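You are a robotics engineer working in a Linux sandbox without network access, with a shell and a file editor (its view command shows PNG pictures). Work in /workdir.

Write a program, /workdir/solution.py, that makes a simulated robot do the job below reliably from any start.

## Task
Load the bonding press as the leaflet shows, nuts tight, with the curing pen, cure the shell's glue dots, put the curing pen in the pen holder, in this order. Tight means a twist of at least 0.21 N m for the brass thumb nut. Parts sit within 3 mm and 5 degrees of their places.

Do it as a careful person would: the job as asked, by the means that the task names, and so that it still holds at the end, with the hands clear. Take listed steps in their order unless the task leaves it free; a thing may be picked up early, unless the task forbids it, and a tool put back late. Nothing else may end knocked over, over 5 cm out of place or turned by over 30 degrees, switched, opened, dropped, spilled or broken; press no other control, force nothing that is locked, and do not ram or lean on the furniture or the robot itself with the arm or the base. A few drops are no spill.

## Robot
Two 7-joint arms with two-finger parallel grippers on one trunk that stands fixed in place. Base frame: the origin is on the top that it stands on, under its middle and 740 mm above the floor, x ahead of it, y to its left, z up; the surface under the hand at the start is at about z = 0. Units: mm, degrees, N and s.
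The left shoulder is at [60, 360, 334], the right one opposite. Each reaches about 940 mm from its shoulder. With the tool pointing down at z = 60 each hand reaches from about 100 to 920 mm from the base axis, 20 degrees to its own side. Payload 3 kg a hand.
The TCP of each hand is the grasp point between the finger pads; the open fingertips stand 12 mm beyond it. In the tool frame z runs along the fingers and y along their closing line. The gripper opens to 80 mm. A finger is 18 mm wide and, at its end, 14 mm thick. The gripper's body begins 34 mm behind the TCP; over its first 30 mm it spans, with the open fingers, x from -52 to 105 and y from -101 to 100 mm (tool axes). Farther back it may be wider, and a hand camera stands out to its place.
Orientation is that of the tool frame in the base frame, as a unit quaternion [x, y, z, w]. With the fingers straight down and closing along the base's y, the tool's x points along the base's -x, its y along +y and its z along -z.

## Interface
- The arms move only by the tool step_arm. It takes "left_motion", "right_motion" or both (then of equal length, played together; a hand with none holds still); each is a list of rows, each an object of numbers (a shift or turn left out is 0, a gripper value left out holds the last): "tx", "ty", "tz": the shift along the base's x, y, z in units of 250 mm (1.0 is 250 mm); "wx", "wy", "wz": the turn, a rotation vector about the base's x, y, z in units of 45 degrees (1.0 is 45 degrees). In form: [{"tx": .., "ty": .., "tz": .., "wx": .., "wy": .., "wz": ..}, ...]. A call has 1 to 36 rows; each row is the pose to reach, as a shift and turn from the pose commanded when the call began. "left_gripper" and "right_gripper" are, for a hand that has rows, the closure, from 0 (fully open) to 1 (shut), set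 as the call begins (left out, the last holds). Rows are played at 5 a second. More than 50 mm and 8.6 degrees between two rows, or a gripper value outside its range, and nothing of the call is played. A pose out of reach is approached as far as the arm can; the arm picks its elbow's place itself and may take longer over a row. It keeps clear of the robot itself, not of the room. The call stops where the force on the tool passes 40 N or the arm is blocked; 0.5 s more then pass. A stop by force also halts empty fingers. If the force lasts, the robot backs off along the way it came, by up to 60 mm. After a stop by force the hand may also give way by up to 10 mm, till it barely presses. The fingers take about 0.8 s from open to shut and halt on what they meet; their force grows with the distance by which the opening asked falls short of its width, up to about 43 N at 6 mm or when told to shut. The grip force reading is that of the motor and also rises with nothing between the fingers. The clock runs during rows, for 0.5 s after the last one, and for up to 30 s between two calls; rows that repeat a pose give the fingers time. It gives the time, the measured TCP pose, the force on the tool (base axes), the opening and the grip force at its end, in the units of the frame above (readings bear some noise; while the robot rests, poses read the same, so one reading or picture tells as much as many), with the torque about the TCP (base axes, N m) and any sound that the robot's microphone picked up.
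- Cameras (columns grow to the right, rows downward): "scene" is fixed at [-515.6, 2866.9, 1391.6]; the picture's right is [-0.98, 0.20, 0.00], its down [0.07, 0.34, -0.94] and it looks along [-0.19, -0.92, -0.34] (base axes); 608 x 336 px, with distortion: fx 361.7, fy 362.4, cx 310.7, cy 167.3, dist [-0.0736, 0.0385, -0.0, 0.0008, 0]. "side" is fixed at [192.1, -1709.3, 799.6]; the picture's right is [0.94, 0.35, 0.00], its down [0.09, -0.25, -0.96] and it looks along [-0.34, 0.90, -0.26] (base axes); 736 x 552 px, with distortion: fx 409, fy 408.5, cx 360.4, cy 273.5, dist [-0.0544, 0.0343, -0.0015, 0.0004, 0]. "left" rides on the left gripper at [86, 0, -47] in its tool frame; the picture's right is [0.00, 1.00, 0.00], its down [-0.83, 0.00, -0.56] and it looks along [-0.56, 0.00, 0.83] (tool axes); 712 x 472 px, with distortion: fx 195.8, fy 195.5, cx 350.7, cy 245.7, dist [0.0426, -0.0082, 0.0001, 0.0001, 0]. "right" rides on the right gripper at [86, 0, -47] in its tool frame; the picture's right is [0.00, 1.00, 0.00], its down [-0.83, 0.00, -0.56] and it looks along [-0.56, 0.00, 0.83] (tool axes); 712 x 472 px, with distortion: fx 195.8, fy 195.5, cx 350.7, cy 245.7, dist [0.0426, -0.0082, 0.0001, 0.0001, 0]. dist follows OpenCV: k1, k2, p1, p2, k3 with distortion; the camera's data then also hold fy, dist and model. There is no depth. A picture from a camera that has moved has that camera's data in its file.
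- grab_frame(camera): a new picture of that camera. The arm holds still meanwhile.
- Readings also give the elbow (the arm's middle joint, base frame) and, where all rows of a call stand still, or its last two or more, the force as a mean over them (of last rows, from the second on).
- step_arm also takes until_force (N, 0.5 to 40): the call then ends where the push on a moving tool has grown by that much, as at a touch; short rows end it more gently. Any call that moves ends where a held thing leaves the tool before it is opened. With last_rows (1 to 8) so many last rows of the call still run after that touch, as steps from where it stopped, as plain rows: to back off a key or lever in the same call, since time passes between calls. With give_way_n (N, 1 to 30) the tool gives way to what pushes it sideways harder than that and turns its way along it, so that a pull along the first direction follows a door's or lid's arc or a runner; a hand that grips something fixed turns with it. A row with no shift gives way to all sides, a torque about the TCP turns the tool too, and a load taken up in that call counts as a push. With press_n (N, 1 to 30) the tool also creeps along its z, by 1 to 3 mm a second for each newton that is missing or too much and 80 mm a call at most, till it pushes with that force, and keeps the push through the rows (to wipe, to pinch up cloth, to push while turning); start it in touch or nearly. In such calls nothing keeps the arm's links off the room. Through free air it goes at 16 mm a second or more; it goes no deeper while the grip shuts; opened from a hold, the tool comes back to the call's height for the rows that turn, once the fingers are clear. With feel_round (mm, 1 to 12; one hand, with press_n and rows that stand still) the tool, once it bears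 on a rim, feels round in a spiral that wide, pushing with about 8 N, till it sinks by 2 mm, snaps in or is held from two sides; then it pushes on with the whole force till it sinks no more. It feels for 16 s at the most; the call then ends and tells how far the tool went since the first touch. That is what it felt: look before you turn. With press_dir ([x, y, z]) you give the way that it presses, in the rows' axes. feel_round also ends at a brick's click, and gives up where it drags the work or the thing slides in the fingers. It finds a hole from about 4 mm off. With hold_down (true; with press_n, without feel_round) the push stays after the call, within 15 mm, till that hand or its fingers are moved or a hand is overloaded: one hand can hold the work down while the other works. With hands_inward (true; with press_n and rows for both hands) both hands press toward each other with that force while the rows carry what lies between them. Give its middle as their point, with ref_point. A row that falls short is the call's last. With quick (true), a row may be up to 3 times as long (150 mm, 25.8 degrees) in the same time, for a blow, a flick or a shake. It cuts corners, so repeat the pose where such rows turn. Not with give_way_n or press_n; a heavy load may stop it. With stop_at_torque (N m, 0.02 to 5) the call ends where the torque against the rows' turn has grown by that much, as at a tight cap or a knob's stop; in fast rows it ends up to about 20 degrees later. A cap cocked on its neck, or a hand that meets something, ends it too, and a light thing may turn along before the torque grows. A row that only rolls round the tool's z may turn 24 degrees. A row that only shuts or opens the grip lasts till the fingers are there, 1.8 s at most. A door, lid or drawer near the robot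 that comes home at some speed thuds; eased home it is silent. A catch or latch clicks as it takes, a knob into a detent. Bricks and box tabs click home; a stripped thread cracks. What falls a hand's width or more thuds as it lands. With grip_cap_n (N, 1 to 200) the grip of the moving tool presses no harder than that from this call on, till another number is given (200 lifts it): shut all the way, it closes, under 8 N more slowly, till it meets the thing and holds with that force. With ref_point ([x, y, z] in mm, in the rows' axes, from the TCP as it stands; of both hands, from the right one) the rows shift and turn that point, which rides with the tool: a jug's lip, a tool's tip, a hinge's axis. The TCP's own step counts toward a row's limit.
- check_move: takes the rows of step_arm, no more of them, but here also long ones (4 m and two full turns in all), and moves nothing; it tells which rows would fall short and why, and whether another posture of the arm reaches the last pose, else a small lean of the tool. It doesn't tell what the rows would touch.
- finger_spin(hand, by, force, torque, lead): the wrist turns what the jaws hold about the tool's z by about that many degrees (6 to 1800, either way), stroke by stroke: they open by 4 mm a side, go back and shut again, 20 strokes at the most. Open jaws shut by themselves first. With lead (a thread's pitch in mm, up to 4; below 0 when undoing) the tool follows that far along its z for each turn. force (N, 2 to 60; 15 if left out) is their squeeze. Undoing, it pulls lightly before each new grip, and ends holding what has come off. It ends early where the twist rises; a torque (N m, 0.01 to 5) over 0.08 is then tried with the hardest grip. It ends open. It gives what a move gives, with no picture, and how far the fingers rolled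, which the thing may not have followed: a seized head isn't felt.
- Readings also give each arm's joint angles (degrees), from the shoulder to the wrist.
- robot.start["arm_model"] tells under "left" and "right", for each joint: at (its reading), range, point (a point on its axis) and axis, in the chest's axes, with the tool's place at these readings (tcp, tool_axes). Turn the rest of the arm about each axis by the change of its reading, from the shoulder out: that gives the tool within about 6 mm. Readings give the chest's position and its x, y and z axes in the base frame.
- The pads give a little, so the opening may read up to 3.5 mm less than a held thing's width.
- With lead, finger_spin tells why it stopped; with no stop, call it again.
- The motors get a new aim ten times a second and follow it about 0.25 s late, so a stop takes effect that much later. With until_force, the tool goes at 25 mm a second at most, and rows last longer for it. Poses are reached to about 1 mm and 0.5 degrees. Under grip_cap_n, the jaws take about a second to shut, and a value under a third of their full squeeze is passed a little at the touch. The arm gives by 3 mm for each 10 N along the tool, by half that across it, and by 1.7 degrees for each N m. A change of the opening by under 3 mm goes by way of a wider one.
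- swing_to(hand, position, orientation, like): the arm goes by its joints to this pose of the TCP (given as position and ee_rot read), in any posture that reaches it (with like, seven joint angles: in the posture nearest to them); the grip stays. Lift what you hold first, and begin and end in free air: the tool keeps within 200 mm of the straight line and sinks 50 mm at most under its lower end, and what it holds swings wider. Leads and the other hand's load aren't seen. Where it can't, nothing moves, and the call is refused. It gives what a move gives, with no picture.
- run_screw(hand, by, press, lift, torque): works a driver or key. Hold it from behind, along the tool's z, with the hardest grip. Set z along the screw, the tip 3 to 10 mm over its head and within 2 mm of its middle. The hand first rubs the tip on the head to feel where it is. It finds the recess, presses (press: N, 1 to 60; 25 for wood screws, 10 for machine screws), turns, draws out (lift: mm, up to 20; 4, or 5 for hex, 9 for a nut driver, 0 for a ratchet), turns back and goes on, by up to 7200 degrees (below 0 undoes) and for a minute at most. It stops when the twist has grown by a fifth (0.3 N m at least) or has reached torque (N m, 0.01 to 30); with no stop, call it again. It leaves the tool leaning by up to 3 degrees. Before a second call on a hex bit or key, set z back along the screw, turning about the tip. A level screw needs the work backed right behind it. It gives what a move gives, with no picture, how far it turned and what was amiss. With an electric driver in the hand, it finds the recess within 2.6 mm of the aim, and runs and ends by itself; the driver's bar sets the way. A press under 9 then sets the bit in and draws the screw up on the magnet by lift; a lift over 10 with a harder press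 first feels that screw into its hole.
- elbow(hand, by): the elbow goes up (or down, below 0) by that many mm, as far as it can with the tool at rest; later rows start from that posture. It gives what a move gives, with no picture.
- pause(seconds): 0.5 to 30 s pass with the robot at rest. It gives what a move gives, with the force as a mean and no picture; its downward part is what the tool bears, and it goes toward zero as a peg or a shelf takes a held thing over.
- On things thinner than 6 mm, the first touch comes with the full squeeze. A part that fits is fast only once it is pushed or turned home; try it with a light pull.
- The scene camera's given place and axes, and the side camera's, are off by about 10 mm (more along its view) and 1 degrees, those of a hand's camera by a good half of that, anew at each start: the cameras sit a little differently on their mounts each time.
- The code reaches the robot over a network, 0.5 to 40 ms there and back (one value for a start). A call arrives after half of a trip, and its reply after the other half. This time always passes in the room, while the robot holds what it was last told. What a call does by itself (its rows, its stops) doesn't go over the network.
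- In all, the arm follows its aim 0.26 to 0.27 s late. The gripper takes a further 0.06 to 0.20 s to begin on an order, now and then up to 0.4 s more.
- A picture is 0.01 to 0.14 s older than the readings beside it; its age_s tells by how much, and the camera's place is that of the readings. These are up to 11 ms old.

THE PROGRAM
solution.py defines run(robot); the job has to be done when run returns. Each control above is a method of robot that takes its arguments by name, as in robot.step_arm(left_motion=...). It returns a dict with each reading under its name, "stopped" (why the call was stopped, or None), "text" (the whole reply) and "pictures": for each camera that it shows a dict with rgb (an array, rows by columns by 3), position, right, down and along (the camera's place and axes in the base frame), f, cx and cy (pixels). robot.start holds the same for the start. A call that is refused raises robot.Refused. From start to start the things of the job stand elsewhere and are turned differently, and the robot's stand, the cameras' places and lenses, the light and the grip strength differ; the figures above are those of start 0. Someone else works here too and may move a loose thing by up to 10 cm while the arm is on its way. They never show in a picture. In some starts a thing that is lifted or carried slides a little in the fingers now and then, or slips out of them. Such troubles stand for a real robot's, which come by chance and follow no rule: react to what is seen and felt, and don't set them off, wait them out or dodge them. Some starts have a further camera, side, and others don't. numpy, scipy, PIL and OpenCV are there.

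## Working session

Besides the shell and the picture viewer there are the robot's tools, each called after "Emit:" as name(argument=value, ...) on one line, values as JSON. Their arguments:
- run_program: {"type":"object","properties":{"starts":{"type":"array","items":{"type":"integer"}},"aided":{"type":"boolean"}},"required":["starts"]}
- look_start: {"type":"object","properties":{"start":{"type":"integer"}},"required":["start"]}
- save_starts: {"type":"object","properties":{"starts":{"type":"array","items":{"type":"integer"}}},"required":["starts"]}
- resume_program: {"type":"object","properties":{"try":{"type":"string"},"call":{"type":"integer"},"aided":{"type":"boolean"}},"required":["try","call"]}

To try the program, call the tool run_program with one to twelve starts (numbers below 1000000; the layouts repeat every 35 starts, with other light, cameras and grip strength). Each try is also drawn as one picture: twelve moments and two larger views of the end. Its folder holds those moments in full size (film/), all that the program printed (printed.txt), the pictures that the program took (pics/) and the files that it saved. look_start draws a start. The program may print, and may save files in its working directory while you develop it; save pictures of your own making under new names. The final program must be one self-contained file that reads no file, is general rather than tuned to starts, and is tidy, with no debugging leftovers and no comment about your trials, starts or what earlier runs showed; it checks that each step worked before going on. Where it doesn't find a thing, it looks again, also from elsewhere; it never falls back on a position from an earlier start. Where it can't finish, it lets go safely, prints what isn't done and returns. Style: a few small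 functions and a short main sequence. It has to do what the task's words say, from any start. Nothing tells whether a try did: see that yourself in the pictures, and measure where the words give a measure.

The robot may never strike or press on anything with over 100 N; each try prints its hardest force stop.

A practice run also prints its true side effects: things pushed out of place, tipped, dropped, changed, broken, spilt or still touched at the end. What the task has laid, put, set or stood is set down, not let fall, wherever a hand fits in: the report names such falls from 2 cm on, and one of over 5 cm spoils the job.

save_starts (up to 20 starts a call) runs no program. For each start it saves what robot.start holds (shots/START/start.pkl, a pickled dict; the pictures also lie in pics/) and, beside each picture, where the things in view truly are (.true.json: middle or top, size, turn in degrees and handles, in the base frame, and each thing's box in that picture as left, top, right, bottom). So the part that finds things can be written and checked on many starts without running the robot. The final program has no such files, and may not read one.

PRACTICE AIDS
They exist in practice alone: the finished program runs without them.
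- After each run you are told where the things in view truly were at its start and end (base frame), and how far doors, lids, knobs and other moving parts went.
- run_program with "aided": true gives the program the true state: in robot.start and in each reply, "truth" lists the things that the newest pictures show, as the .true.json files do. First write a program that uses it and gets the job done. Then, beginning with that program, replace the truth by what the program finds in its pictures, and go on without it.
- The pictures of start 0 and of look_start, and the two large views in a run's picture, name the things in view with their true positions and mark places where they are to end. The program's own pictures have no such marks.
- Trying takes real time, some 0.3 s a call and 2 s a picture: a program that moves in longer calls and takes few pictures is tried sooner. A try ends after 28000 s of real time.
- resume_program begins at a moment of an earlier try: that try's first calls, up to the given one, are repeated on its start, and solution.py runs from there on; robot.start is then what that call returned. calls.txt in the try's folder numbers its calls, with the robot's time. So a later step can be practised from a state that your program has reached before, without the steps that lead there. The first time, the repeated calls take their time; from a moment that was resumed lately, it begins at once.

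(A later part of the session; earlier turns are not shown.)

```bash
cd /workdir && wc -l src/*.py *.py && cat src/p1_core.py src/p2_*.py
```

```text
   248 src/p1_core.py
   229 src/p2_vision.py
   192 src/p3_things.py
   182 src/p4_plan.py
   310 src/p5_work.py
   112 src/p6_job.py
    42 base.py
    43 cam.py
    52 dev.py
     7 ed.py
    43 h_collect.py
    30 h_drop.py
    73 h_log.py
    29 h_t.py
  1283 lib.py
     6 mk.py
    10 mont.py
  1283 solution.py
     9 t_hold.py
    20 t_ly.py
    26 t_pin.py
    10 t_pin2.py
    18 t_pin3.py
    12 t_sv.py
    19 tab.py
  4288 total
"""Loads the bonding press, tightens its nuts, cures the glue dots and puts the curing pen back.

Lengths are in mm and angles in degrees, in the base frame unless a name says otherwise.
"""
from collections import Counter, namedtuple
from copy import copy
from dataclasses import dataclass, replace
from functools import lru_cache
from itertools import product

import cv2
import numpy as np
from scipy.ndimage import map_coordinates
from scipy.optimize import least_squares
from scipy.spatial.transform import Rotation as Rot

UP = np.array([0., 0., 1.])
CAMERA = np.array([86., 0., -47.])  # a hand camera's place in its tool frame
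HIGH = 315.  # a fingertip height that clears everything on the bench

# Where the hands take pictures of the bench: bearing and distance from the arm's base, and lean.
STATIONS = (45, 330, 20), (18, 480, 15), (0, 330, 20), (-14, 480, 15), (-45, 520, 15), (-40, 330, 20), (-80, 300, 20)
OTHER_STATIONS = (60, 300, 25), (30, 400, 10), (5, 500, 5), (-20, 270, 30), (-30, 470, 5), (-60, 400, 15), (-70, 260, 30)


class Trouble(Exception):
    """A step that did not work, and may be tried again."""


class GiveUp(Exception):
    """The job can't be finished."""


# ---------------------------------------------------------------- geometry

def wrap(angle, period=360.):
    return (angle + period / 2) % period - period / 2


def turn(yaw):
    return Rot.from_euler('z', yaw, degrees=True)


def heading(yaw):
    return np.array([np.cos(np.radians(yaw)), np.sin(np.radians(yaw)), 0.])


def bearing(vector):
    return np.degrees(np.arctan2(vector[1], vector[0]))


def gap(a, b):
    """Distance between two points, seen from above."""
    return float(np.hypot(a[0] - b[0], a[1] - b[1]))


def at_height(p, z):
    return np.array([p[0], p[1], z], float)


class Pose(namedtuple('Pose', 'p yaw lean')):
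    """A hand's pose with level jaws. At yaw 0 its camera is on the robot's side; lean raises the camera."""

    @property
    def rot(self):
        return Rot.from_euler('yz', [180 + self.lean, self.yaw], degrees=True)

    def shifted(self, by):
        return self._replace(p=self.p + by)

    def at_height(self, z):
        return self._replace(p=at_height(self.p, z))


# ---------------------------------------------------------------- the hands

class Hand:
    """One arm with its gripper and camera."""

    def __init__(self, robot, name):
        self.robot, self.name = robot, name
        self.side = 1 if name == 'left' else -1
        self.base = at_height(robot.start['arm_model'][name]['point'][0], robot.start['chest position'][2])
        self.mount = np.zeros(6)  # how the camera sits off its given place, in its own axes
        self.white = None  # the bench's colour in this camera
        self.held = None  # what it carries, in the tool frame
        self.grip = None  # how that was taken
        self.parked = False
        self.read(robot.start)

    def read(self, reply):
        self.reply = reply
        self.p = np.array(reply[self.name + '_position'], float)
        self.rot = Rot.from_quat(reply[self.name + '_ee_rot'])
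        self.width = reply[self.name + '_grip_width']
        self.stopped = reply['stopped']
        yaw = bearing(self.rot.apply([0, 1, 0])) - 90
        finger = self.rot.apply(UP)
        self.pose = Pose(self.p, yaw, np.degrees(np.arctan2(-finger @ heading(yaw), -finger[2])))

    def polar(self, pose):
        """Bearing, distance, height, wrist roll and lean of a pose, about this arm's own base."""
        azimuth = bearing(pose.p - self.base)
        return np.array([azimuth, gap(pose.p, self.base), pose.p[2],
                         wrap(pose.yaw - azimuth + 45 * self.side), pose.lean])

    def unpolar(self, azimuth, radius, z, roll, lean):
        return Pose(at_height(self.base + radius * heading(azimuth), z), azimuth + roll - 45 * self.side, lean)

    def slack(self, pose):
        """How far the arm stays from being folded up, stretched or out of wrist roll; below 0 it can't."""
        finger = pose.rot.apply(UP)
        wrist = pose.p - 207 * finger - self.base
        outward = at_height(wrist, 0) - (at_height(wrist, 0) @ finger) * finger
        span = np.linalg.norm(wrist - 88 * outward / np.linalg.norm(outward))
        return min(span - 228, 700 - span, np.hypot(*wrist[:2]) - 200, 2 * (150 - abs(self.polar(pose)[3])))

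    def arc(self, start, end):
        """Poses along an arc about the arm's base, pushed outward where the arm would fold up."""
        a, b = self.polar(start), self.polar(end)
        length = np.hypot(np.radians(b[0] - a[0]) * max(a[1], b[1]), np.linalg.norm((b - a)[1:3]))
        count = int(max(length / 40, np.hypot(abs(b[0] - a[0] + b[3] - a[3]), b[4] - a[4]) / 7.5)) + 1
        poses = []
        for k in range(1, count):
            step = a + (b - a) * k / count
            while step[1] < 400 and abs(step[3]) < 150 and self.slack(self.unpolar(*step)) < 0:
                step[1] += 5
            poses.append(self.unpolar(*step))
        return poses + [end]

    def rows(self, poses):
        keys = 'tx', 'ty', 'tz', 'wx', 'wy', 'wz'
        return [dict(zip(keys, map(float, [*(pose.p - self.p) / 250,
                                           *(pose.rot * self.rot.inv()).as_rotvec(degrees=True) / 45])))
                for pose in poses]

    def step(self, rows, opening=None, **options):
        if opening is not None:
            options[self.name + '_gripper'] = float(np.clip(1 - opening / 80, 0, 1))
        self.read(self.robot.step_arm(**{self.name + '_motion': rows}, **options))

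    def follow(self, poses, speed=42, rest=0, opening=None, **options):
        """Moves through the poses, by at most `speed` mm a row; False where something stopped it."""
        path, last = [], self.pose
        for pose in poses:
            yaw, lean = wrap(pose.yaw - last.yaw), pose.lean - last.lean
            count = int(max(np.linalg.norm(pose.p - last.p) / speed, np.hypot(yaw, lean) / 7.8)) + 1
            path += [Pose(last.p + (pose.p - last.p) * k, last.yaw + yaw * k, last.lean + lean * k)
                     for k in np.arange(1, count + 1) / count]
            last = pose
        path += [last] * rest
        while path:
            count = min(len(path), 36)
            while sum(abs(wrap(b.yaw - a.yaw)) for a, b in zip(path, path[1:count])) > 150:
                count -= 1
            self.step(self.rows(path[:count]), opening, **options)
            if self.stopped:
                return False
            path = path[count:]
            if path and np.linalg.norm(path[0].p - self.p) > 48:
                return self.follow(path, speed, 0, opening, **options)
        return True

    def error(self, pose):
        return max(np.linalg.norm(pose.p - self.p), 2 * np.degrees((pose.rot * self.rot.inv()).magnitude()))

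    def settle(self, pose, within=.5):
        """Corrects the small error that a move leaves."""
        for _ in range(4):
            if self.error(pose) < within or not self.follow([pose], speed=15, rest=1):
                break
        return self.error(pose) < within + 1.5

    def set_opening(self, opening, **options):
        self.step([{}] * (2 + int(abs(opening - self.width) / 25)), opening, **options)

    def look(self):
        return View(self.robot.grab_frame(camera=self.name)['pictures'][self.name], self)


class View:
    """A hand camera's picture, with the way between its pixels and the room."""

    def __init__(self, picture, hand):
        self.picture, self.hand = picture, hand
        self.rgb = picture['rgb'].astype(np.float32)
        self.given = np.array([picture['right'], picture['down'], picture['along']]).T
        self.lens = hand.p + hand.rot.apply(CAMERA)
        self.maps = {}
        height, width = self.rgb.shape[:2]
        self.open = np.zeros((height, width), bool)  # off the picture's rim and clear of the hand's own fingers
        self.open[3:int(.64 * height), 3:-3] = True
        self.open[3:int(.9 * height), abs(np.arange(width) - picture['cx']) < .9 * hand.width] = True

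    def without(self, mask):
        view = copy(self)
        view.rgb, view.open, view.maps = np.where(mask[..., None], self.hand.white, self.rgb), self.open & ~mask, {}
        return view

    @property
    def eye(self):
        return self.lens + self.given @ self.hand.mount[:3]

    @property
    def axes(self):
        return self.given @ cv2.Rodrigues(np.radians(self.hand.mount[3:]))[0]

    def distort(self, x, y):
        k1, k2, p1, p2 = self.picture.get('dist', [0] * 4)[:4]
        r = x * x + y * y
        gain = 1 + (k1 + k2 * r) * r
        return x * gain + 2 * p1 * x * y + p2 * (r + 2 * x * x), y * gain + 2 * p2 * x * y + p1 * (r + 2 * y * y)

    def pixels(self, points):
        x, y, z = np.tensordot(self.axes, points - self.eye, (0, -1))
        depth = np.maximum(z, np.sqrt(x * x + y * y) / 2.4 + 1e-6)
        x, y = self.distort(x / depth, y / depth)
        p = self.picture
        return np.stack([p['cx'] + p['f'] * x, p['cy'] + p.get('fy', p['f']) * y], -1)

    def rays(self, pixels):
        p, pixels = self.picture, np.asarray(pixels, float)
        x, y = u, v = (pixels[..., 0] - p['cx']) / p['f'], (pixels[..., 1] - p['cy']) / p.get('fy', p['f'])
        for _ in range(8):
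            a, b = self.distort(x, y)
            x, y = x + u - a, y + v - b
        return np.stack([x, y, np.ones_like(x)], -1) @ self.axes.T

    def on_plane(self, pixels, z):
        rays = self.rays(pixels)
        return self.eye + rays * ((z - self.eye[2]) / np.minimum(rays[..., 2], -1e-3))[..., None]

    def holds(self, pixels):
        u, v = np.moveaxis(pixels, -1, 0).astype(int)
        return self.open[v.clip(0, self.open.shape[0] - 1), u.clip(0, self.open.shape[1] - 1)]

    def sees(self, points):
        return self.holds(self.pixels(points))

    def remoteness(self, points):
        """Low for what the camera sees from near and from above."""
        return np.sqrt((points - self.eye) ** 2 @ [2.2, 2.2, 1])

    def sample(self, image, points):
        pixels = self.pixels(points).astype(np.float32)
        if pixels.ndim == 3:
            return cv2.remap(image, pixels, None, cv2.INTER_LINEAR, borderMode=cv2.BORDER_REPLICATE)
        return map_coordinates(image, pixels.T[::-1], order=1, mode='nearest')
# ---------------------------------------------------------------- seeing

# A colour's range of hue and its usual strength, against the bench taken as white.
COLOURS = {'amber': (0, 35, .4), 'brass': (30, 60, .4), 'green': (62, 115, .4), 'teal': (115, 225, .1),
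           'blue': (200, 240, .25), 'purple': (238, 290, .25)}


def channel(view, name):
    """How strongly each pixel shows a colour, about 1 for the real thing; the other names give brightness."""
    if name not in view.maps:
        rgb = view.rgb / view.hand.white.astype(np.float32)
        if name in COLOURS:
            low, high, usual = COLOURS[name]
            rgb = cv2.GaussianBlur(rgb, (0, 0), .6)
            hue, saturation, value = cv2.split(cv2.cvtColor(rgb, cv2.COLOR_RGB2HSV))
            off = abs(wrap(hue - (low + high) / 2))
            strength = np.maximum(rgb @ np.float32([-.69, 1, -.31]), 0) if name == 'teal' else saturation * value
            view.maps[name] = strength / usual * np.clip(((high - low) / 2 - off) / 8 + .5, 0, 1)
        else:
            view.maps[name] = (rgb @ np.float32([1, 1, 1]) / 3 - 1) * {'light': 2, 'dark': -2, 'shine': 6}[name]
    return view.maps[name]


def bench_colour(views):
    points = Chart((330, 0, 0), (250, 600), 15).points(0)
    return np.median(np.concatenate([view.sample(view.rgb, points)[view.sees(points)] for view in views]), 0)


# A model's edge: the channel is higher inside than outside. It shows where `facing` holds the cosine
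# between its normal and the way to the camera.
Edge = namedtuple('Edge', 'points normals channel facing')
ALL, FAR, NEAR, SIDE = (-2, 2), (-2, 0), (0, 2), (-.14, .14)


def circles(places, radius, z, colour, facing=ALL, sign=1):
    normals = np.array([heading(a) for a in np.arange(0, 360, 7.5 if facing == SIDE else 15 if radius > 6.5 else 22.5)])
    points = np.concatenate([at_height(place, z) + radius * normals for place in places])
    return Edge(points, sign * np.tile(normals, (len(places), 1)), colour, facing)


def line(through, z, colour, facing=ALL, spacing=5.):
    """An edge through some points, with the inside on its right."""
    points, normals = [], []
    for a, b in zip(through, through[1:]):
        count = int(gap(a, b) / spacing) + 1
        points += list(np.linspace(at_height(a, z), at_height(b, z), 2 * count + 1)[1::2])
        normals += [heading(bearing(np.subtract(b, a)) + 90)] * count
    return Edge(np.array(points), np.array(normals), colour, facing)


def corners(x, y):
    return [(a * x, b * y) for a, b in ((1, 1), (1, -1), (-1, -1), (-1, 1))]


def rectangle(length, width, z, colour, facing=ALL, middle=(0, 0)):
    return line(np.add((corners(length / 2, width / 2) * 2)[:5], middle), z, colour, facing)


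def flanks(profile, z, colour):
    """The two sides of something that is as wide to the left of its x axis as to the right."""
    return [line(through, z, colour, ALL, 2.) for through in (profile, [(x, -y) for x, y in profile[::-1]])]


MIDDLE = [(0, 0)]
SHIFT, SLIDE, RISE, FREE = np.eye(6)[:2], np.eye(6)[[0, 1, 5]], np.eye(6)[2:3], np.eye(6)


def showing(view, edges, p, rot):
    """The parts of the edges that a view can show."""
    shown = []
    for edge in edges:
        points = p + rot.apply(edge.points)
        toward = rot.inv().apply(view.eye - points)[:, :2]
        cosine = (toward * edge.normals[:, :2]).sum(1) / (np.linalg.norm(toward, axis=1) + 1e-6)
        keep = (cosine >= edge.facing[0]) & (cosine < edge.facing[1]) & view.sees(points)
        if keep.sum() > 1:
            shown.append(edge._replace(points=edge.points[keep], normals=edge.normals[keep]))
    return shown


def contrast(view, edges, places, turns, reach):
    """For each trial pose, the mean step of the picture across the edges."""
    steps = []
    for edge in edges:
        probes = np.concatenate([edge.points - reach * edge.normals, edge.points + reach * edge.normals])
        values = view.sample(channel(view, edge.channel), places[:, None] + probes @ turns.transpose(0, 2, 1))
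        inside, outside = np.split(values, 2, axis=1)
        steps.append(np.tanh(inside - outside))
    return np.concatenate(steps, 1).mean(1)


def fit(edges, p, rot, views, moves=SLIDE, step=2.):
    """Moves a model, only in the ways listed (shift and turn, six numbers each), till its edges lie best
    on those of the pictures. Gives the place, the turn and the contrast."""
    shown = [(view, part) for view in views if (part := showing(view, edges, p, rot))]
    if not shown:
        return p, rot, 0.
    lever = max(np.linalg.norm(edge.points[:, :2], axis=1).max() for edge in edges)
    trials = np.array(list(product([0, 1, -1, 2, -2][:5 if len(moves) < 4 else 3], repeat=len(moves)))) @ moves
    for _ in range(30):
        places = p + step * trials[:, :3]
        turns = Rot.from_rotvec(step / max(lever, 25) * trials[:, 3:]) * rot
        scores = np.mean([contrast(view, part, places, turns.as_matrix(), max(step, np.linalg.norm(p - view.eye) / 220))
                          for view, part in shown], 0)
        best = scores.argmax()
        p, rot = places[best], turns[best]
        if best == 0 or len(moves) < 4 and abs(trials[best]).max() < 1.5:
            step /= 2
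        if step < .1:
            break
    return p, rot, scores[best]


def best_fit(edges, places, rots, views, moves, step=2.):
    return max((fit(edges, p, rot, views, moves, step) for p, rot in product(places, rots)), key=lambda result: result[2])


class Chart:
    """A level patch of the room, drawn from the views that look at each of its points most squarely."""

    def __init__(self, centre, half, cell):
        self.cell, self.level = cell, centre[2]
        self.x, self.y = (centre[k] + cell * np.arange(-(half[k] // cell), half[k] // cell + 1) for k in (0, 1))
        self.sources = {}

    def points(self, z):
        x, y = np.meshgrid(self.x, self.y, indexing='ij')
        return np.stack([x, y, np.full_like(x, self.level + z, float)], -1)

    def draw(self, views, z, name, count=3, treat=lambda layer: layer):
        """The median of a channel over the best views at each point."""
        key = z, *views
        if key not in self.sources:
            points = self.points(z)
            pixels = [view.pixels(points).astype(np.float32) for view in views]
            costs = np.array([np.where(view.holds(where), view.remoteness(points), np.inf)
                              for view, where in zip(views, pixels)], np.float32)
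            order = np.argsort(costs, 0)[:5]
            seen = np.isfinite(np.take_along_axis(costs, order, 0))
            self.sources[key] = pixels, np.where(seen, order, order[:1]), seen[0]
        pixels, order, seen = self.sources[key]
        layers = np.array([treat(cv2.remap(channel(view, name), where, None, cv2.INTER_LINEAR, borderMode=cv2.BORDER_REPLICATE))
                           for view, where in zip(views, pixels)])
        return np.median(np.take_along_axis(layers, order[:count], 0), 0) * seen

    def spots(self, views, z, name, radius):
        """By how much each point outdoes the circle round it, in the direction where that is least."""
        def treat(layer):
            layer = cv2.GaussianBlur(layer, (0, 0), radius / 4.5 / self.cell)
            shifts = [np.round(heading(a)[:2] * radius / self.cell).astype(int) for a in range(0, 180, 30)]
            return layer - np.max([np.roll(layer, s, (0, 1)) + np.roll(layer, -s, (0, 1)) for s in shifts], 0) / 2
        return self.draw(views, z, name, 5, treat)

    def kernel(self, edge, yaw, reach):
        radius = int((np.linalg.norm(edge.points[:, :2], axis=1).max() + reach) / self.cell) + 2
        kernel = np.zeros((2 * radius + 1,) * 2, np.float32)
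        for shift in np.array([-1, -.5, .5, 1]) * reach:
            cells = np.round(turn(yaw).apply(edge.points + shift * edge.normals)[:, :2] / self.cell).astype(int) + radius
            np.add.at(kernel, tuple(cells.T), -np.sign(shift) / 2 / len(cells))
        return cv2.GaussianBlur(kernel, (0, 0), .6)

    def match(self, views, edges, yaws, reach=4.):
        """At each point, how well the worst of the edges matches at the best of the yaws, and that yaw."""
        images = [self.draw(views, float(edge.points[0, 2]), edge.channel) for edge in edges]
        images = [np.minimum(image, 1) if edge.channel in COLOURS else image for image, edge in zip(images, edges)]
        scores = np.array([np.min([cv2.filter2D(image, -1, self.kernel(edge, yaw, reach))
                                   for image, edge in zip(images, edges)], 0) for yaw in yaws])
        return scores.max(0), np.asarray(yaws)[scores.argmax(0)]

    def peaks(self, scores, yaws, count=1, apart=20):
        """The highest scores, each with its place and yaw."""
        scores, points, found = scores.copy(), self.points(0), []
        for _ in range(count):
            cell = np.unravel_index(scores.argmax(), scores.shape)
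            found.append((float(scores[cell]), points[cell], float(yaws[cell])))
            scores[np.linalg.norm(points - points[cell], axis=-1) < apart] = -9
        return found


# ---------------------------------------------------------------- the press and the cameras' mounts

DECK = 64.  # the height of the press's deck
HOLES = corners(36, 36.5)  # in the press's frame, whose x runs from stud to stud
STUDS = [(78, 0), (-78, 0)]
RING = [circles(MIDDLE, 6.25, DECK, 'light'), circles(MIDDLE, 4.25, DECK, 'light', sign=-1)]


def find_press(views):
    """The rough middle and yaw of the press's dark deck."""
    chart = Chart((330, 0, 0), (330, 660), 4)
    (score, p, yaw), = chart.peaks(*chart.match(views, [rectangle(188, 106, DECK, 'dark')], np.arange(0, 180, 6), 16))
    if score < .3:
        raise Trouble('the press is not in sight')
    return p, yaw


def ring_pixels(view, p, yaw):
    """The pixels at which a view shows the bright rings round the four pin holes, by the hole's number."""
    found = {}
    for k, hole in enumerate(HOLES):
        chart = Chart(p + turn(yaw).apply(at_height(hole, 0)), (27, 27), 1)
        (_, place, _), = chart.peaks(*chart.match([view], RING, [0], 1.5))
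        place, _, score = fit(RING, place, turn(0), [view], SHIFT, 1.)
        if score > .3 and view.sees(place + UP * DECK):
            found[k] = view.pixels(place + UP * DECK)
    return found if len(found) > 2 else {}


def calibrate(views, p, yaw):
    """Fits the cameras' mounts and the press's place to the rings, as seen in the views."""
    hands = list({view.hand: 0 for view in views})
    holes = np.array([at_height(hole, DECK) for hole in HOLES])

    def misses(x):
        for k, hand in enumerate(hands):
            hand.mount = x[3 + 6 * k:9 + 6 * k].copy()
        places = at_height(x, 0) + turn(x[2]).apply(holes)
        return np.concatenate([(view.pixels(places[list(rings)]) - list(rings.values())).ravel() for view, rings in seen]
                              + [hand.mount * np.repeat([.02, .2], 3) for hand in hands])

    x = np.concatenate([p[:2], [yaw]] + [hand.mount for hand in hands])
    for _ in range(2):
        seen = [(view, rings) for view in views if (rings := ring_pixels(view, at_height(x, 0), x[2]))]
        if any(sum(view.hand is hand for view, _ in seen) < 3 for hand in hands):
            raise Trouble("the press's pin holes are not in sight")
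        for scale in (4, 1, .3):
            x = least_squares(misses, x, loss='cauchy', f_scale=scale).x
    calibrate.info = np.median(abs(misses(x))), np.mean(abs(misses(x)) > 1), len(seen), len(views)
    return at_height(x, 0), x[2]
```

```bash
cd /workdir && cat src/p3_*.py
```

```text
# ---------------------------------------------------------------- the things on the bench

@dataclass(eq=False)
class Kind:
    """A sort of thing, in its own frame: origin under its middle, x along its length."""
    name: str
    marks: list  # the edges by which it is found
    edges: list  # the edges by which it is measured
    solids: list  # (x, y, length, width, height) blocks; width 0 makes a cylinder
    period: float = 180  # the turn after which it looks the same; 0 where it is round
    sure: float = .3  # the least contrast of the real thing
    entry: float = 5  # how far above its seat it is still free
    drop: float = 30  # from how far above its seat it is lowered
    play: float = 2  # stopping higher than this, it has not gone in
    close: list = None  # the edges that show in the fingers and on the press, if they are not the same

    @property
    def moves(self):
        return SLIDE if self.period else SHIFT


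@dataclass(eq=False)
class Thing:
    kind: Kind
    p: np.ndarray
    rot: Rot
    score: float = 0.
    mark: float = 0.
    placed: bool = False
    checked: bool = False

    @property
    def yaw(self):
        return bearing(self.rot.apply([1, 0, 0]))

    @property
    def tilt(self):
        return np.degrees(np.arccos(np.clip(self.rot.apply(UP)[2], -1, 1)))

    def point(self, local):
        return self.p + self.rot.apply(local)


def block_corners(x, y, length, width, height):
    outline = corners(length / 2, width / 2) if width else [length / 2 * heading(a)[:2] for a in range(0, 360, 30)]
    return np.array([(x + u, y + v, z) for u, v in outline for z in (0, height)])


def slanted(edge, x, up):
    """An edge printed on a sheet that leans back by 27 degrees."""
    lean = Rot.from_euler('x', 63, degrees=True)
    return edge._replace(points=lean.apply(edge.points + [x, up, 0]), normals=lean.apply(edge.normals))


def wedge(width, height):
    return [(0, 40 + z / 2, width, 90, z + 12) for z in np.arange(0, height, 12)]


DOTS = corners(45, 19)
PLATE_TOP = 17.7
SHELL_FLOOR, SHELL_RIM, GLASS_TOP = DECK + 3, DECK + 13, DECK + 17
RIM_CLEAR = SHELL_RIM + 13  # the lowest TCP height at which the fingertips clear the shell
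STUD_START = 106.  # the foot of a nut that rests on a stud's tip
NUT_SEAT = GLASS_TOP + PLATE_TOP
PITCH = 1.25
TWIST = .3  # N m
SHEET_FOOT = line([(205, 0), (-205, 0)], 0, 'light', spacing=7)
MARK = .22

PIN = Kind('locating pin', [], [circles(MIDDLE, r, 30, 'shine') for r in (4.4, 5.1)], [(0, 0, 14, 0, 31)], 0, .3, 13, 40, 4,
           [circles(MIDDLE, 4.7, 30.2, 'shine', NEAR)])
SHELL = Kind('shell', [circles(DOTS, 4.5, 12, 'amber')], [circles(DOTS, 4.5, 13, 'amber')], [(0, 0, 104, 58, 13)], 180, .47, 24, 45, 4)
DISPLAY = Kind('display', [rectangle(56, 20, 12, 'green')], [rectangle(56, 20, 9, 'green'), rectangle(56, 20, 9, 'light')],
               [(0, 0, 64, 26, 9)], 180, .3, 15, 35, 9)
GLASS = Kind('glass', [rectangle(104, 58, 12, 'teal')], [rectangle(104, 58, 4, 'teal', FAR), rectangle(104, 58, 0, 'teal', NEAR)],
             [(0, 0, 104, 58, 4)], 180, .25, 11, 35)
PLATE = Kind('pressure plate', [circles(DOTS, 10, 18, 'brass'), rectangle(188, 60, 12, 'dark')],
             [circles(DOTS, 9.5, PLATE_TOP, 'brass'), circles(DOTS, 7, PLATE_TOP, 'brass', sign=-1)],
             [(0, 0, 188, 60, 18), (0, 0, 32, 0, 45)], 180, .33, 33, 50)
NUT = Kind('thumb nut', [circles(MIDDLE, 14, 12, 'brass')],
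           [circles(MIDDLE, 14, 14, 'brass', FAR), circles(MIDDLE, 4.2, 14, 'brass', NEAR, -1)], [(0, 0, 28, 0, 14)], 0, .4, 8, 35, 3)
PEN = Kind('curing pen', [circles(MIDDLE, 10, 110, 'purple')],
           [circles(MIDDLE, 8.5, 119.5, 'purple', FAR)] + [circles(MIDDLE, 9, z, 'purple', SIDE) for z in (60, 70, 105, 115)],
           [(0, 0, 18, 0, 122)], 0, .3, 55, 70, 5)
LYING_PIN = Kind('fallen pin', flanks([(-6, 5.5), (13, 5.5)], 7, 'shine'),
                 flanks([(-15.5, 0), (-15.5, 3.6), (-5.5, 3.6), (-5.5, 6.3), (9, 6.3), (15.3, 4.3), (15.3, 0)], 7, 'shine'),
                 [(0, 0, 31, 14, 14)], 360, .4)
LYING_PEN = Kind('fallen pen', flanks([(-35, 9), (55, 9)], 9, 'purple'),
                 flanks([(-37, 0), (-37, 9), (61, 9), (61, 0)], 9, 'purple') + [rectangle(3.5, 20, 15, 'light', middle=(-36, 0))],
                 [(0, 0, 122, 18, 18)], 360, .3)
UPRIGHT = {LYING_PIN: PIN, LYING_PEN: PEN}
LEAFLET = Kind('leaflet', [SHEET_FOOT, rectangle(116, 40, 40, 'dark', middle=(100, 22))],
               [SHEET_FOOT, slanted(rectangle(114, 62, 0, 'dark'), 100, 44)], wedge(440, 265), 360, .15)
CARD = Kind('card', [rectangle(140, 12, 0, 'dark')], [rectangle(140, 12, 3, 'dark')], wedge(210, 125), 360)
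PRESS = Kind('press', [], [], [(0, 0, 200, 120, 8), (0, 0, 188, 106, DECK), (56, 0, 9, 22, 85), (-56, 0, 9, 22, 85)]
             + [(x, y, 10, 0, 111) for x, y in STUDS])


HOLDER = Kind('pen holder', [], [], [(0, 0, 80, 80, 10), (0, 0, 38, 0, 55)])
ARM_BASE = Kind('arm base', [], [], [(0, 0, 140, 0, 430), (-60, 0, 186, 196, 25), (-70, 0, 170, 140, 140)])
TRUNK = Kind('trunk', [], [], [(0, 0, 104, 0, 330), (-96, 0, 110, 0, 900)])


def measure(kind, p, yaw, views):
    """Fits a thing that stands level; the glass may also lie on its rest, at any slope."""
    views = sorted((view for view in views if view.sees(p + UP * kind.edges[0].points[0, 2])), key=lambda view: view.remoteness(p))[:4]
    if kind is GLASS:
        p, rot, _ = best_fit(kind.edges, [p + UP * z for z in (0, 7, 14)], [turn(yaw)], views, SLIDE)
        return Thing(kind, *fit(kind.edges, p, rot, views, FREE))
    rots = [turn(yaw), turn(yaw + 180)] if kind in UPRIGHT else [turn(yaw)]
    return Thing(kind, *best_fit(kind.edges, [p], rots, views, kind.moves))


class Bench:
    """Where everything is, and how much room that leaves."""

    def __init__(self, press, hands):
        self.press, self.pen_home = press, None
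        self.fixed = [press, Thing(TRUNK, np.zeros(3), turn(0))]
        self.fixed += [Thing(ARM_BASE, at_height(hand.base, 0), turn(0)) for hand in hands]
        self.things = []
        self.grid = Chart(press.p + [70, 0, 0], (560, 1000), 2)
        self.top = Chart(press.p + [70, 0, 0], (396, 670), 2)
        self.low = np.zeros((len(self.grid.x), len(self.grid.y)), np.float32)

    def cells(self, points):
        cells = np.round((points[..., :2] - [self.grid.x[0], self.grid.y[0]]) / self.grid.cell).astype(int)
        return tuple(np.moveaxis(np.clip(cells, 0, np.array(self.low.shape) - 1), -1, 0))

    def on_top(self, p):
        return self.top.x[0] + 60 < p[0] < self.top.x[-1] - 60 and self.top.y[0] + 60 < p[1] < self.top.y[-1] - 60

    def fill(self, heights, points, z):
        cv2.fillConvexPoly(heights, cv2.convexHull(np.int32(np.stack(self.cells(points)[::-1], -1))), float(z))

    def heights(self, without=()):
        """The height of what stands on each cell of the grid."""
        blocks = [thing.point(block_corners(*solid)) for thing in self.fixed + self.things if thing not in without
                  for solid in thing.kind.solids]
        heights = np.zeros_like(self.low)
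        for block in sorted(blocks, key=lambda block: block[:, 2].max()):
            self.fill(heights, block, block[:, 2].max())
        return np.maximum(heights, self.low)

    def unknown_part(self, view, heights, level):
        """The view without what is known to stand above a level."""
        height, width = view.open.shape
        rays = view.rays(np.stack(np.meshgrid(np.arange(1.5, width, 4), np.arange(1.5, height, 4)), -1))
        rays /= -np.minimum(rays[..., 2:], -.05)
        levels = [*np.arange(level + 1.5, 130, 6), *np.arange(130, view.eye[2] - 30, 25)]
        known = np.any([heights[self.cells(view.eye + rays * (view.eye[2] - z))] > z for z in levels], 0)
        return view.without(cv2.dilate(cv2.resize(np.uint8(known), (width, height)), np.ones((5, 5))) > 0)

    def search(self, kind, views, chart, yaws=None, count=1):
        """The things of a kind that the views show on a chart, outside what is known to be there."""
        heights = self.heights()
        floor = heights[self.cells(chart.points(0))] - chart.level
        free = (floor > -1) & (floor < (17 if kind is GLASS else 1))
        if not free.any() or not views:
            return []
        if kind in (PIN, LYING_PIN):  # they have no colour, so that parts of other things could pass for them
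            views = [self.unknown_part(view, heights, chart.level) for view in views]
        if kind is PIN:
            foot = cv2.dilate(chart.spots(views, 0., 'dark', 15), np.ones((3, 3)))
            scores = 2 * np.sqrt(chart.spots(views, 31., 'light', 7.5).clip(0, .4) * foot.clip(0, .3))
            yaws = 0 * scores
        else:
            scores, yaws = chart.match(views, kind.marks, np.arange(0, kind.period or 1, 6) if yaws is None else yaws)
        peaks = chart.peaks(np.where(free, scores, -9), yaws, count + 2)
        things = [replace(measure(kind, p, yaw, views), mark=score) for score, p, yaw in peaks if score > MARK]
        found = []
        for thing in sorted(things, key=lambda thing: -thing.mark * max(thing.score, 0)):
            if all(gap(thing.p, other.p) > 13 for other in found):
                found.append(thing)
        self.log = found
        return [thing for thing in found if thing.score > kind.sure][:count]

    def take_stock(self, views):
        """Finds the furniture first, so that what is printed on it isn't taken for a part."""
        self.fixed += self.search(LEAFLET, views, self.top, yaws=np.arange(-117, -62, 3))
        self.fixed += self.search(CARD, views, self.top, yaws=np.arange(-105, -74, 5))
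        pen = self.search(PEN, views, self.top)[0]
        pen = measure(PEN, pen.p + 6 * UP, 0, views)
        self.pen_home = replace(pen, placed=True)
        self.fixed.append(Thing(HOLDER, at_height(pen.p, 0), turn(0)))
        self.things.append(pen)
        blue = cv2.dilate(cv2.morphologyEx(np.uint8(self.top.draw(views, 6., 'blue') > .4), cv2.MORPH_CLOSE, np.ones((11, 11))), np.ones((3, 3)))
        count, labels = cv2.connectedComponents(blue)
        for label in range(1, count):
            self.fill(self.low, self.top.points(0)[labels == label], 14)
        for kind, count in ((PLATE, 1), (SHELL, 1), (DISPLAY, 1), (NUT, 2), (GLASS, 1), (PIN, 4)):
            self.things += self.search(kind, views, self.top, count=count)
```

```bash
cd /workdir && cat src/p4_*.py
```

```text
# ---------------------------------------------------------------- finding room for the hand

def block_points(low, high, spacing=6.):
    """Points all over the surface of a block."""
    points = np.array(list(product(*(np.linspace(a, b, int((b - a) / spacing) + 2) for a, b in zip(low, high)))))
    return points[(np.isclose(points, low) | np.isclose(points, high)).any(1)]


@lru_cache
def hand_points(opening):
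    """The hand's surface in the tool frame, and how much of a margin each point keeps from what is below it."""
    half = opening / 2
    fingers = [((-9.5, half, -8), (9.5, half + 13.5, 12)), ((-13, half + 6, -24), (13, half + 20, -8)),
               ((-13, half + 12, -35), (13, half + 27, -24))]
    blocks = [block_points(*block, 4.) * [1, side, 1] for block in fingers for side in (1, -1)]
    blocks += [block_points(*block) for block in (((-22, -101, -60), (22, 101, -35)), ((-31, -102, -115), (31, 102, -60)),
                                                  ((-53, -19, -90), (-28, 19, -44)), ((70, -19, -80), (110, 19, -36)),
                                                  ((30, -8, -95), (70, 8, -60)))]
    points = np.concatenate(blocks + [block_points((-50, -50, -300), (50, 92, -110), 14.)])
    return points, np.clip(-points[:, 2] / 35, 0, 1)


@lru_cache
def thing_points(kind):
    return np.concatenate([block_points((x - length / 2, y - (width or length) / 2, 0), (x + length / 2, y + (width or length) / 2, height))
                           for x, y, length, width, height in kind.solids])


class Room:
    """Tells by how many mm a hand, and what it carries, clears everything; -1 where it doesn't."""
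    MARGINS = 0, 2, 4, 8, 12

    def __init__(self, bench, without=()):
        self.cells, heights = bench.cells, bench.heights(without)
        self.maps = [cv2.dilate(heights, cv2.getStructuringElement(cv2.MORPH_ELLIPSE, (m + 1, m + 1))) for m in self.MARGINS]

    def __call__(self, pose, opening, held=None):
        points, weights = hand_points(round(opening))
        if held:
            load = held.point(thing_points(held.kind))
            points, weights = np.concatenate([points, load]), np.concatenate([weights, np.ones(len(load))])
        points = pose.p + points @ pose.rot.as_matrix().T
        cells, room = self.cells(points), -1
        for margin, heights in zip(self.MARGINS, self.maps):
            if (points[:, 2] - weights * margin <= heights[cells]).any():
                break
            room = margin
        return room

    def along(self, start, end, opening, held=None):
        count = int(gap(start.p, end.p) / 12) + 2
        return min(self(end._replace(p=p), opening, held) for p in np.linspace(start.p, end.p, count))


def route(hand, start, end, room, opening, held=None):
    """The lowest clear way from one pose to another: up, round the arm's base, and down."""
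    def lifted(pose, z):
        azimuth, radius, _, roll, lean = hand.polar(pose)
        while radius < 400 and (radius < 200 + z / 5 or hand.slack(hand.unpolar(azimuth, radius, z, roll, lean)) < 0 < hand.slack(pose)):
            radius += 10
        return hand.unpolar(azimuth, radius, z, roll, lean) if z > pose.p[2] else pose

    for z in np.arange(max(start.p[2], end.p[2], 100), 460, 15):
        first, last = lifted(start, z), lifted(end, z)
        path = [first] + hand.arc(first, last)
        if (all(room(pose.shifted(-8 * UP), opening, held) >= 8 for pose in path)
                and all(gap(a.p, b.p) < 1 or room.along(a, b, opening, held) >= 0 for a, b in ((start, first), (last, end)))):
            return path + [end]
    return None


# ---------------------------------------------------------------- choosing a grip

class Hold(namedtuple('Hold', 'height width wide narrow turns leans ahead', defaults=[0])):
    """A way to hold a thing: the TCP's height over its foot, the width between the pads, the openings to come and
    to leave with, the hand's turns against it (None for any), the leans by merit, and how far it is ahead of the TCP."""

    def pose(self, thing, yaw, lean):
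        return Pose(thing.point([0, 0, self.height]) + self.ahead * heading(yaw), wrap(yaw), lean)


ANY_LEAN = 10, 0, 20, -10, 30, 40, 50, 55
HOLDS = {
    PIN: [Hold(24, 14, 30, 24, None, ANY_LEAN), Hold(24, 14, 21, 21, None, ANY_LEAN), Hold(24, 14, 21, 21, None, (30, 40, 50, 55), 6)],
    SHELL: [Hold(16, 58, 76, 65, (0, 180), (10, 0, 20, 30, -10)), Hold(16, 58, 66, 65, (0, 180), (10, 0, 20, 30, 40, -10))],
    DISPLAY: [Hold(16, 26, 44, 34, (0, 180), (0,)), Hold(16, 26, 33, 34, (0, 180), (0,))],
    GLASS: [Hold(12.8, 58, 76, 65, (0, 180), (0,)), Hold(12.8, 58, 66, 65, (0, 180), (0,))],
    PLATE: [Hold(38, 32, 52, 44, None, (0, 10, 20, 30))],
    NUT: [Hold(16, 28, 46, 38, None, (0,)), Hold(16, 28, 36, 38, None, (0,))],
    PEN: [Hold(111, 18, 40, 30, None, (0, 10, 20, 30, 40))],
}
# Ways that only do for setting a thing down in a better place.
SPARE_HOLDS = {
    DISPLAY: [Hold(16, 26, 36, 34, (0, 180), (10, 20, 30, 40, -10, -20)), Hold(16, 64, 76, 74, (90, -90), (0, 10, 20, 30, 40, -10, -20))],
    PLATE: [Hold(38, 32, 44, 44, None, (40, 50, 60, -10))],
    NUT: [Hold(16, 28, 38, 38, None, (10, 20, 30, 40, 45, -10, -20))],
}
Grip = namedtuple('Grip', 'hand hold thing take put goal')


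def strain(hand, pose, room):
    """A price for working close to things, or near the ends of the arm's range."""
    return {0: 60, 2: 25, 4: 8, 8: 2}.get(room, 0) + abs(hand.polar(pose)[3]) / 25 + max(0, 25 - hand.slack(pose)) / 2.5


def has_reach(hand, pose):
    return min(hand.slack(pose.shifted(UP * rise)) for rise in (0, 40, 80)) > 0


def takes(hands, thing, holds, room):
    """The ways to take hold of a thing, each with its price."""
    for hand, (rank, hold) in product(hands, enumerate(holds)):
        for (order, lean), swing in product(enumerate(hold.leans), hold.turns or range(0, 360, 15)):
            pose = hold.pose(thing, thing.yaw + swing, lean)
            if has_reach(hand, pose) and (margin := room(pose, hold.wide)) >= 0:
                yield strain(hand, pose, margin) + 4 * order + 6 * rank + 5 * hand.parked, hand, hold, pose


def grips(hands, thing, goals, holds, room):
    """The ways to take a thing and set it down as one of the goals, the best first."""
    prices, options = {}, []
    for (price, hand, hold, take), (number, goal) in product(takes(hands, thing, holds, room), enumerate(goals)):
        start = take.yaw - thing.yaw + goal.yaw if thing.kind.period else 0
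        for yaw in start + np.arange(0, 360, thing.kind.period or 30):
            put = hold.pose(goal, yaw, take.lean)
            key = hand, hold, goal, round(put.yaw), put.lean
            if key not in prices:
                margin = room(put, hold.narrow) if has_reach(hand, put) else -1
                prices[key] = strain(hand, put, margin) if margin >= 0 else None
            if prices[key] is not None:
                options.append((price + prices[key] + number, Grip(hand, hold, thing, take, put, goal)))
    return [grip for _, grip in sorted(options, key=lambda option: option[0])]


def slides(bench, hands, thing):
    """The straight ways on which a thing can be slid to where it is easily gripped, the best first."""
    room, outline, options = Room(bench, [thing]), thing.point(thing_points(thing.kind)), []
    downhill = at_height(thing.rot.apply(UP), 0)
    for way in map(heading, range(0, 360, 20)):
        start = least = room.maps[1][bench.cells(outline)].sum()
        for length in range(10, 220, 10):
            touching = room.maps[1][bench.cells(outline + length * way)].sum()
            if touching > least + start / 10 or not bench.on_top(thing.p + length * way):
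                break
            least = min(least, touching)
            moved = Thing(thing.kind, at_height(thing.p + length * way, 0), turn(thing.yaw))
            if (length > 25 and touching == 0 and all(gap(moved.p, hand.base) > 280 for hand in hands)
                    and any(price < 22 for price, *_ in takes(hands, moved, HOLDS[thing.kind][:1], room))):
                options.append((length - 250 * way @ downhill, (length + 10) * way))
                break
    return [shift for _, shift in sorted(options, key=lambda option: option[0])]


def touches(hands, thing, shift, room):
    """The poses in which the fingertips can bear on a thing all the way, as (hand, opening, pose), the best first."""
    (_, _, length, width, top), *_ = thing.kind.solids
    local = thing.rot.inv().apply(shift / np.linalg.norm(shift))
    spots = {PLATE: [(x, 0) for x in (35, -35, 75, -75)], NUT: MIDDLE, SHELL: [(x, 0) for x in (0, 45, -45)],
             DISPLAY: [(x, 0) for x in (0, 22, -22)], GLASS: [(local[0] * 15, local[1] * 10)]}[thing.kind]
    opening, options = 30 * (thing.kind is GLASS), []
    for hand, (rank, spot), lean, swing in product(hands, enumerate(spots), (0, 15, 30, -15, 45, 55)[:1 if opening else 6],
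                                                   (90, -90) if opening else range(0, 360, 20)):
        pose = Pose(thing.point([*spot, 3 if thing.kind is SHELL and not rank else top]), thing.yaw + swing, lean)
        pose = pose.shifted(pose.rot.apply([9 * np.sign(lean), 0, -12]))
        ends = pose.shifted(2 * UP), pose.shifted(2 * UP + shift)
        if all(has_reach(hand, end) for end in ends) and (margin := room.along(*ends, opening)) >= 0:
            options.append((strain(hand, pose, margin) + abs(lean) / 3 + 3 * bool(rank) + 5 * hand.parked, (hand, opening, pose)))
    return [touch for _, touch in sorted(options, key=lambda option: option[0])]


def free_spots(bench, thing, count=4):
    """Clear places on the bench where a thing can be set down and taken up again with ease."""
    clear = cv2.distanceTransform(np.uint8(bench.heights([thing]) == 0), cv2.DIST_L2, 3) * bench.grid.cell
    chart = Chart((400, bench.press.p[1] / 2), (120, 380), 10)
    points = chart.points(0)
    need = max(solid[2] for solid in thing.kind.solids) / 2 + 10
    clear = clear[bench.cells(points)]
    scores = np.where(clear > min(need, 60), np.minimum(clear, need + 55) - abs(points[..., 1]) / 15, -99)
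    spots = [Thing(thing.kind, p, turn(yaw)) for score, p, _ in chart.peaks(scores + 90, scores, count, 70) if score > 0
             for yaw in ((0, 90, 45, 135) if thing.kind.period else (0,))]
    blocked = Room(bench, [thing]).maps[3] > 0
    return [spot for spot in spots if not blocked[bench.cells(spot.point(thing_points(thing.kind)))].any()]
```

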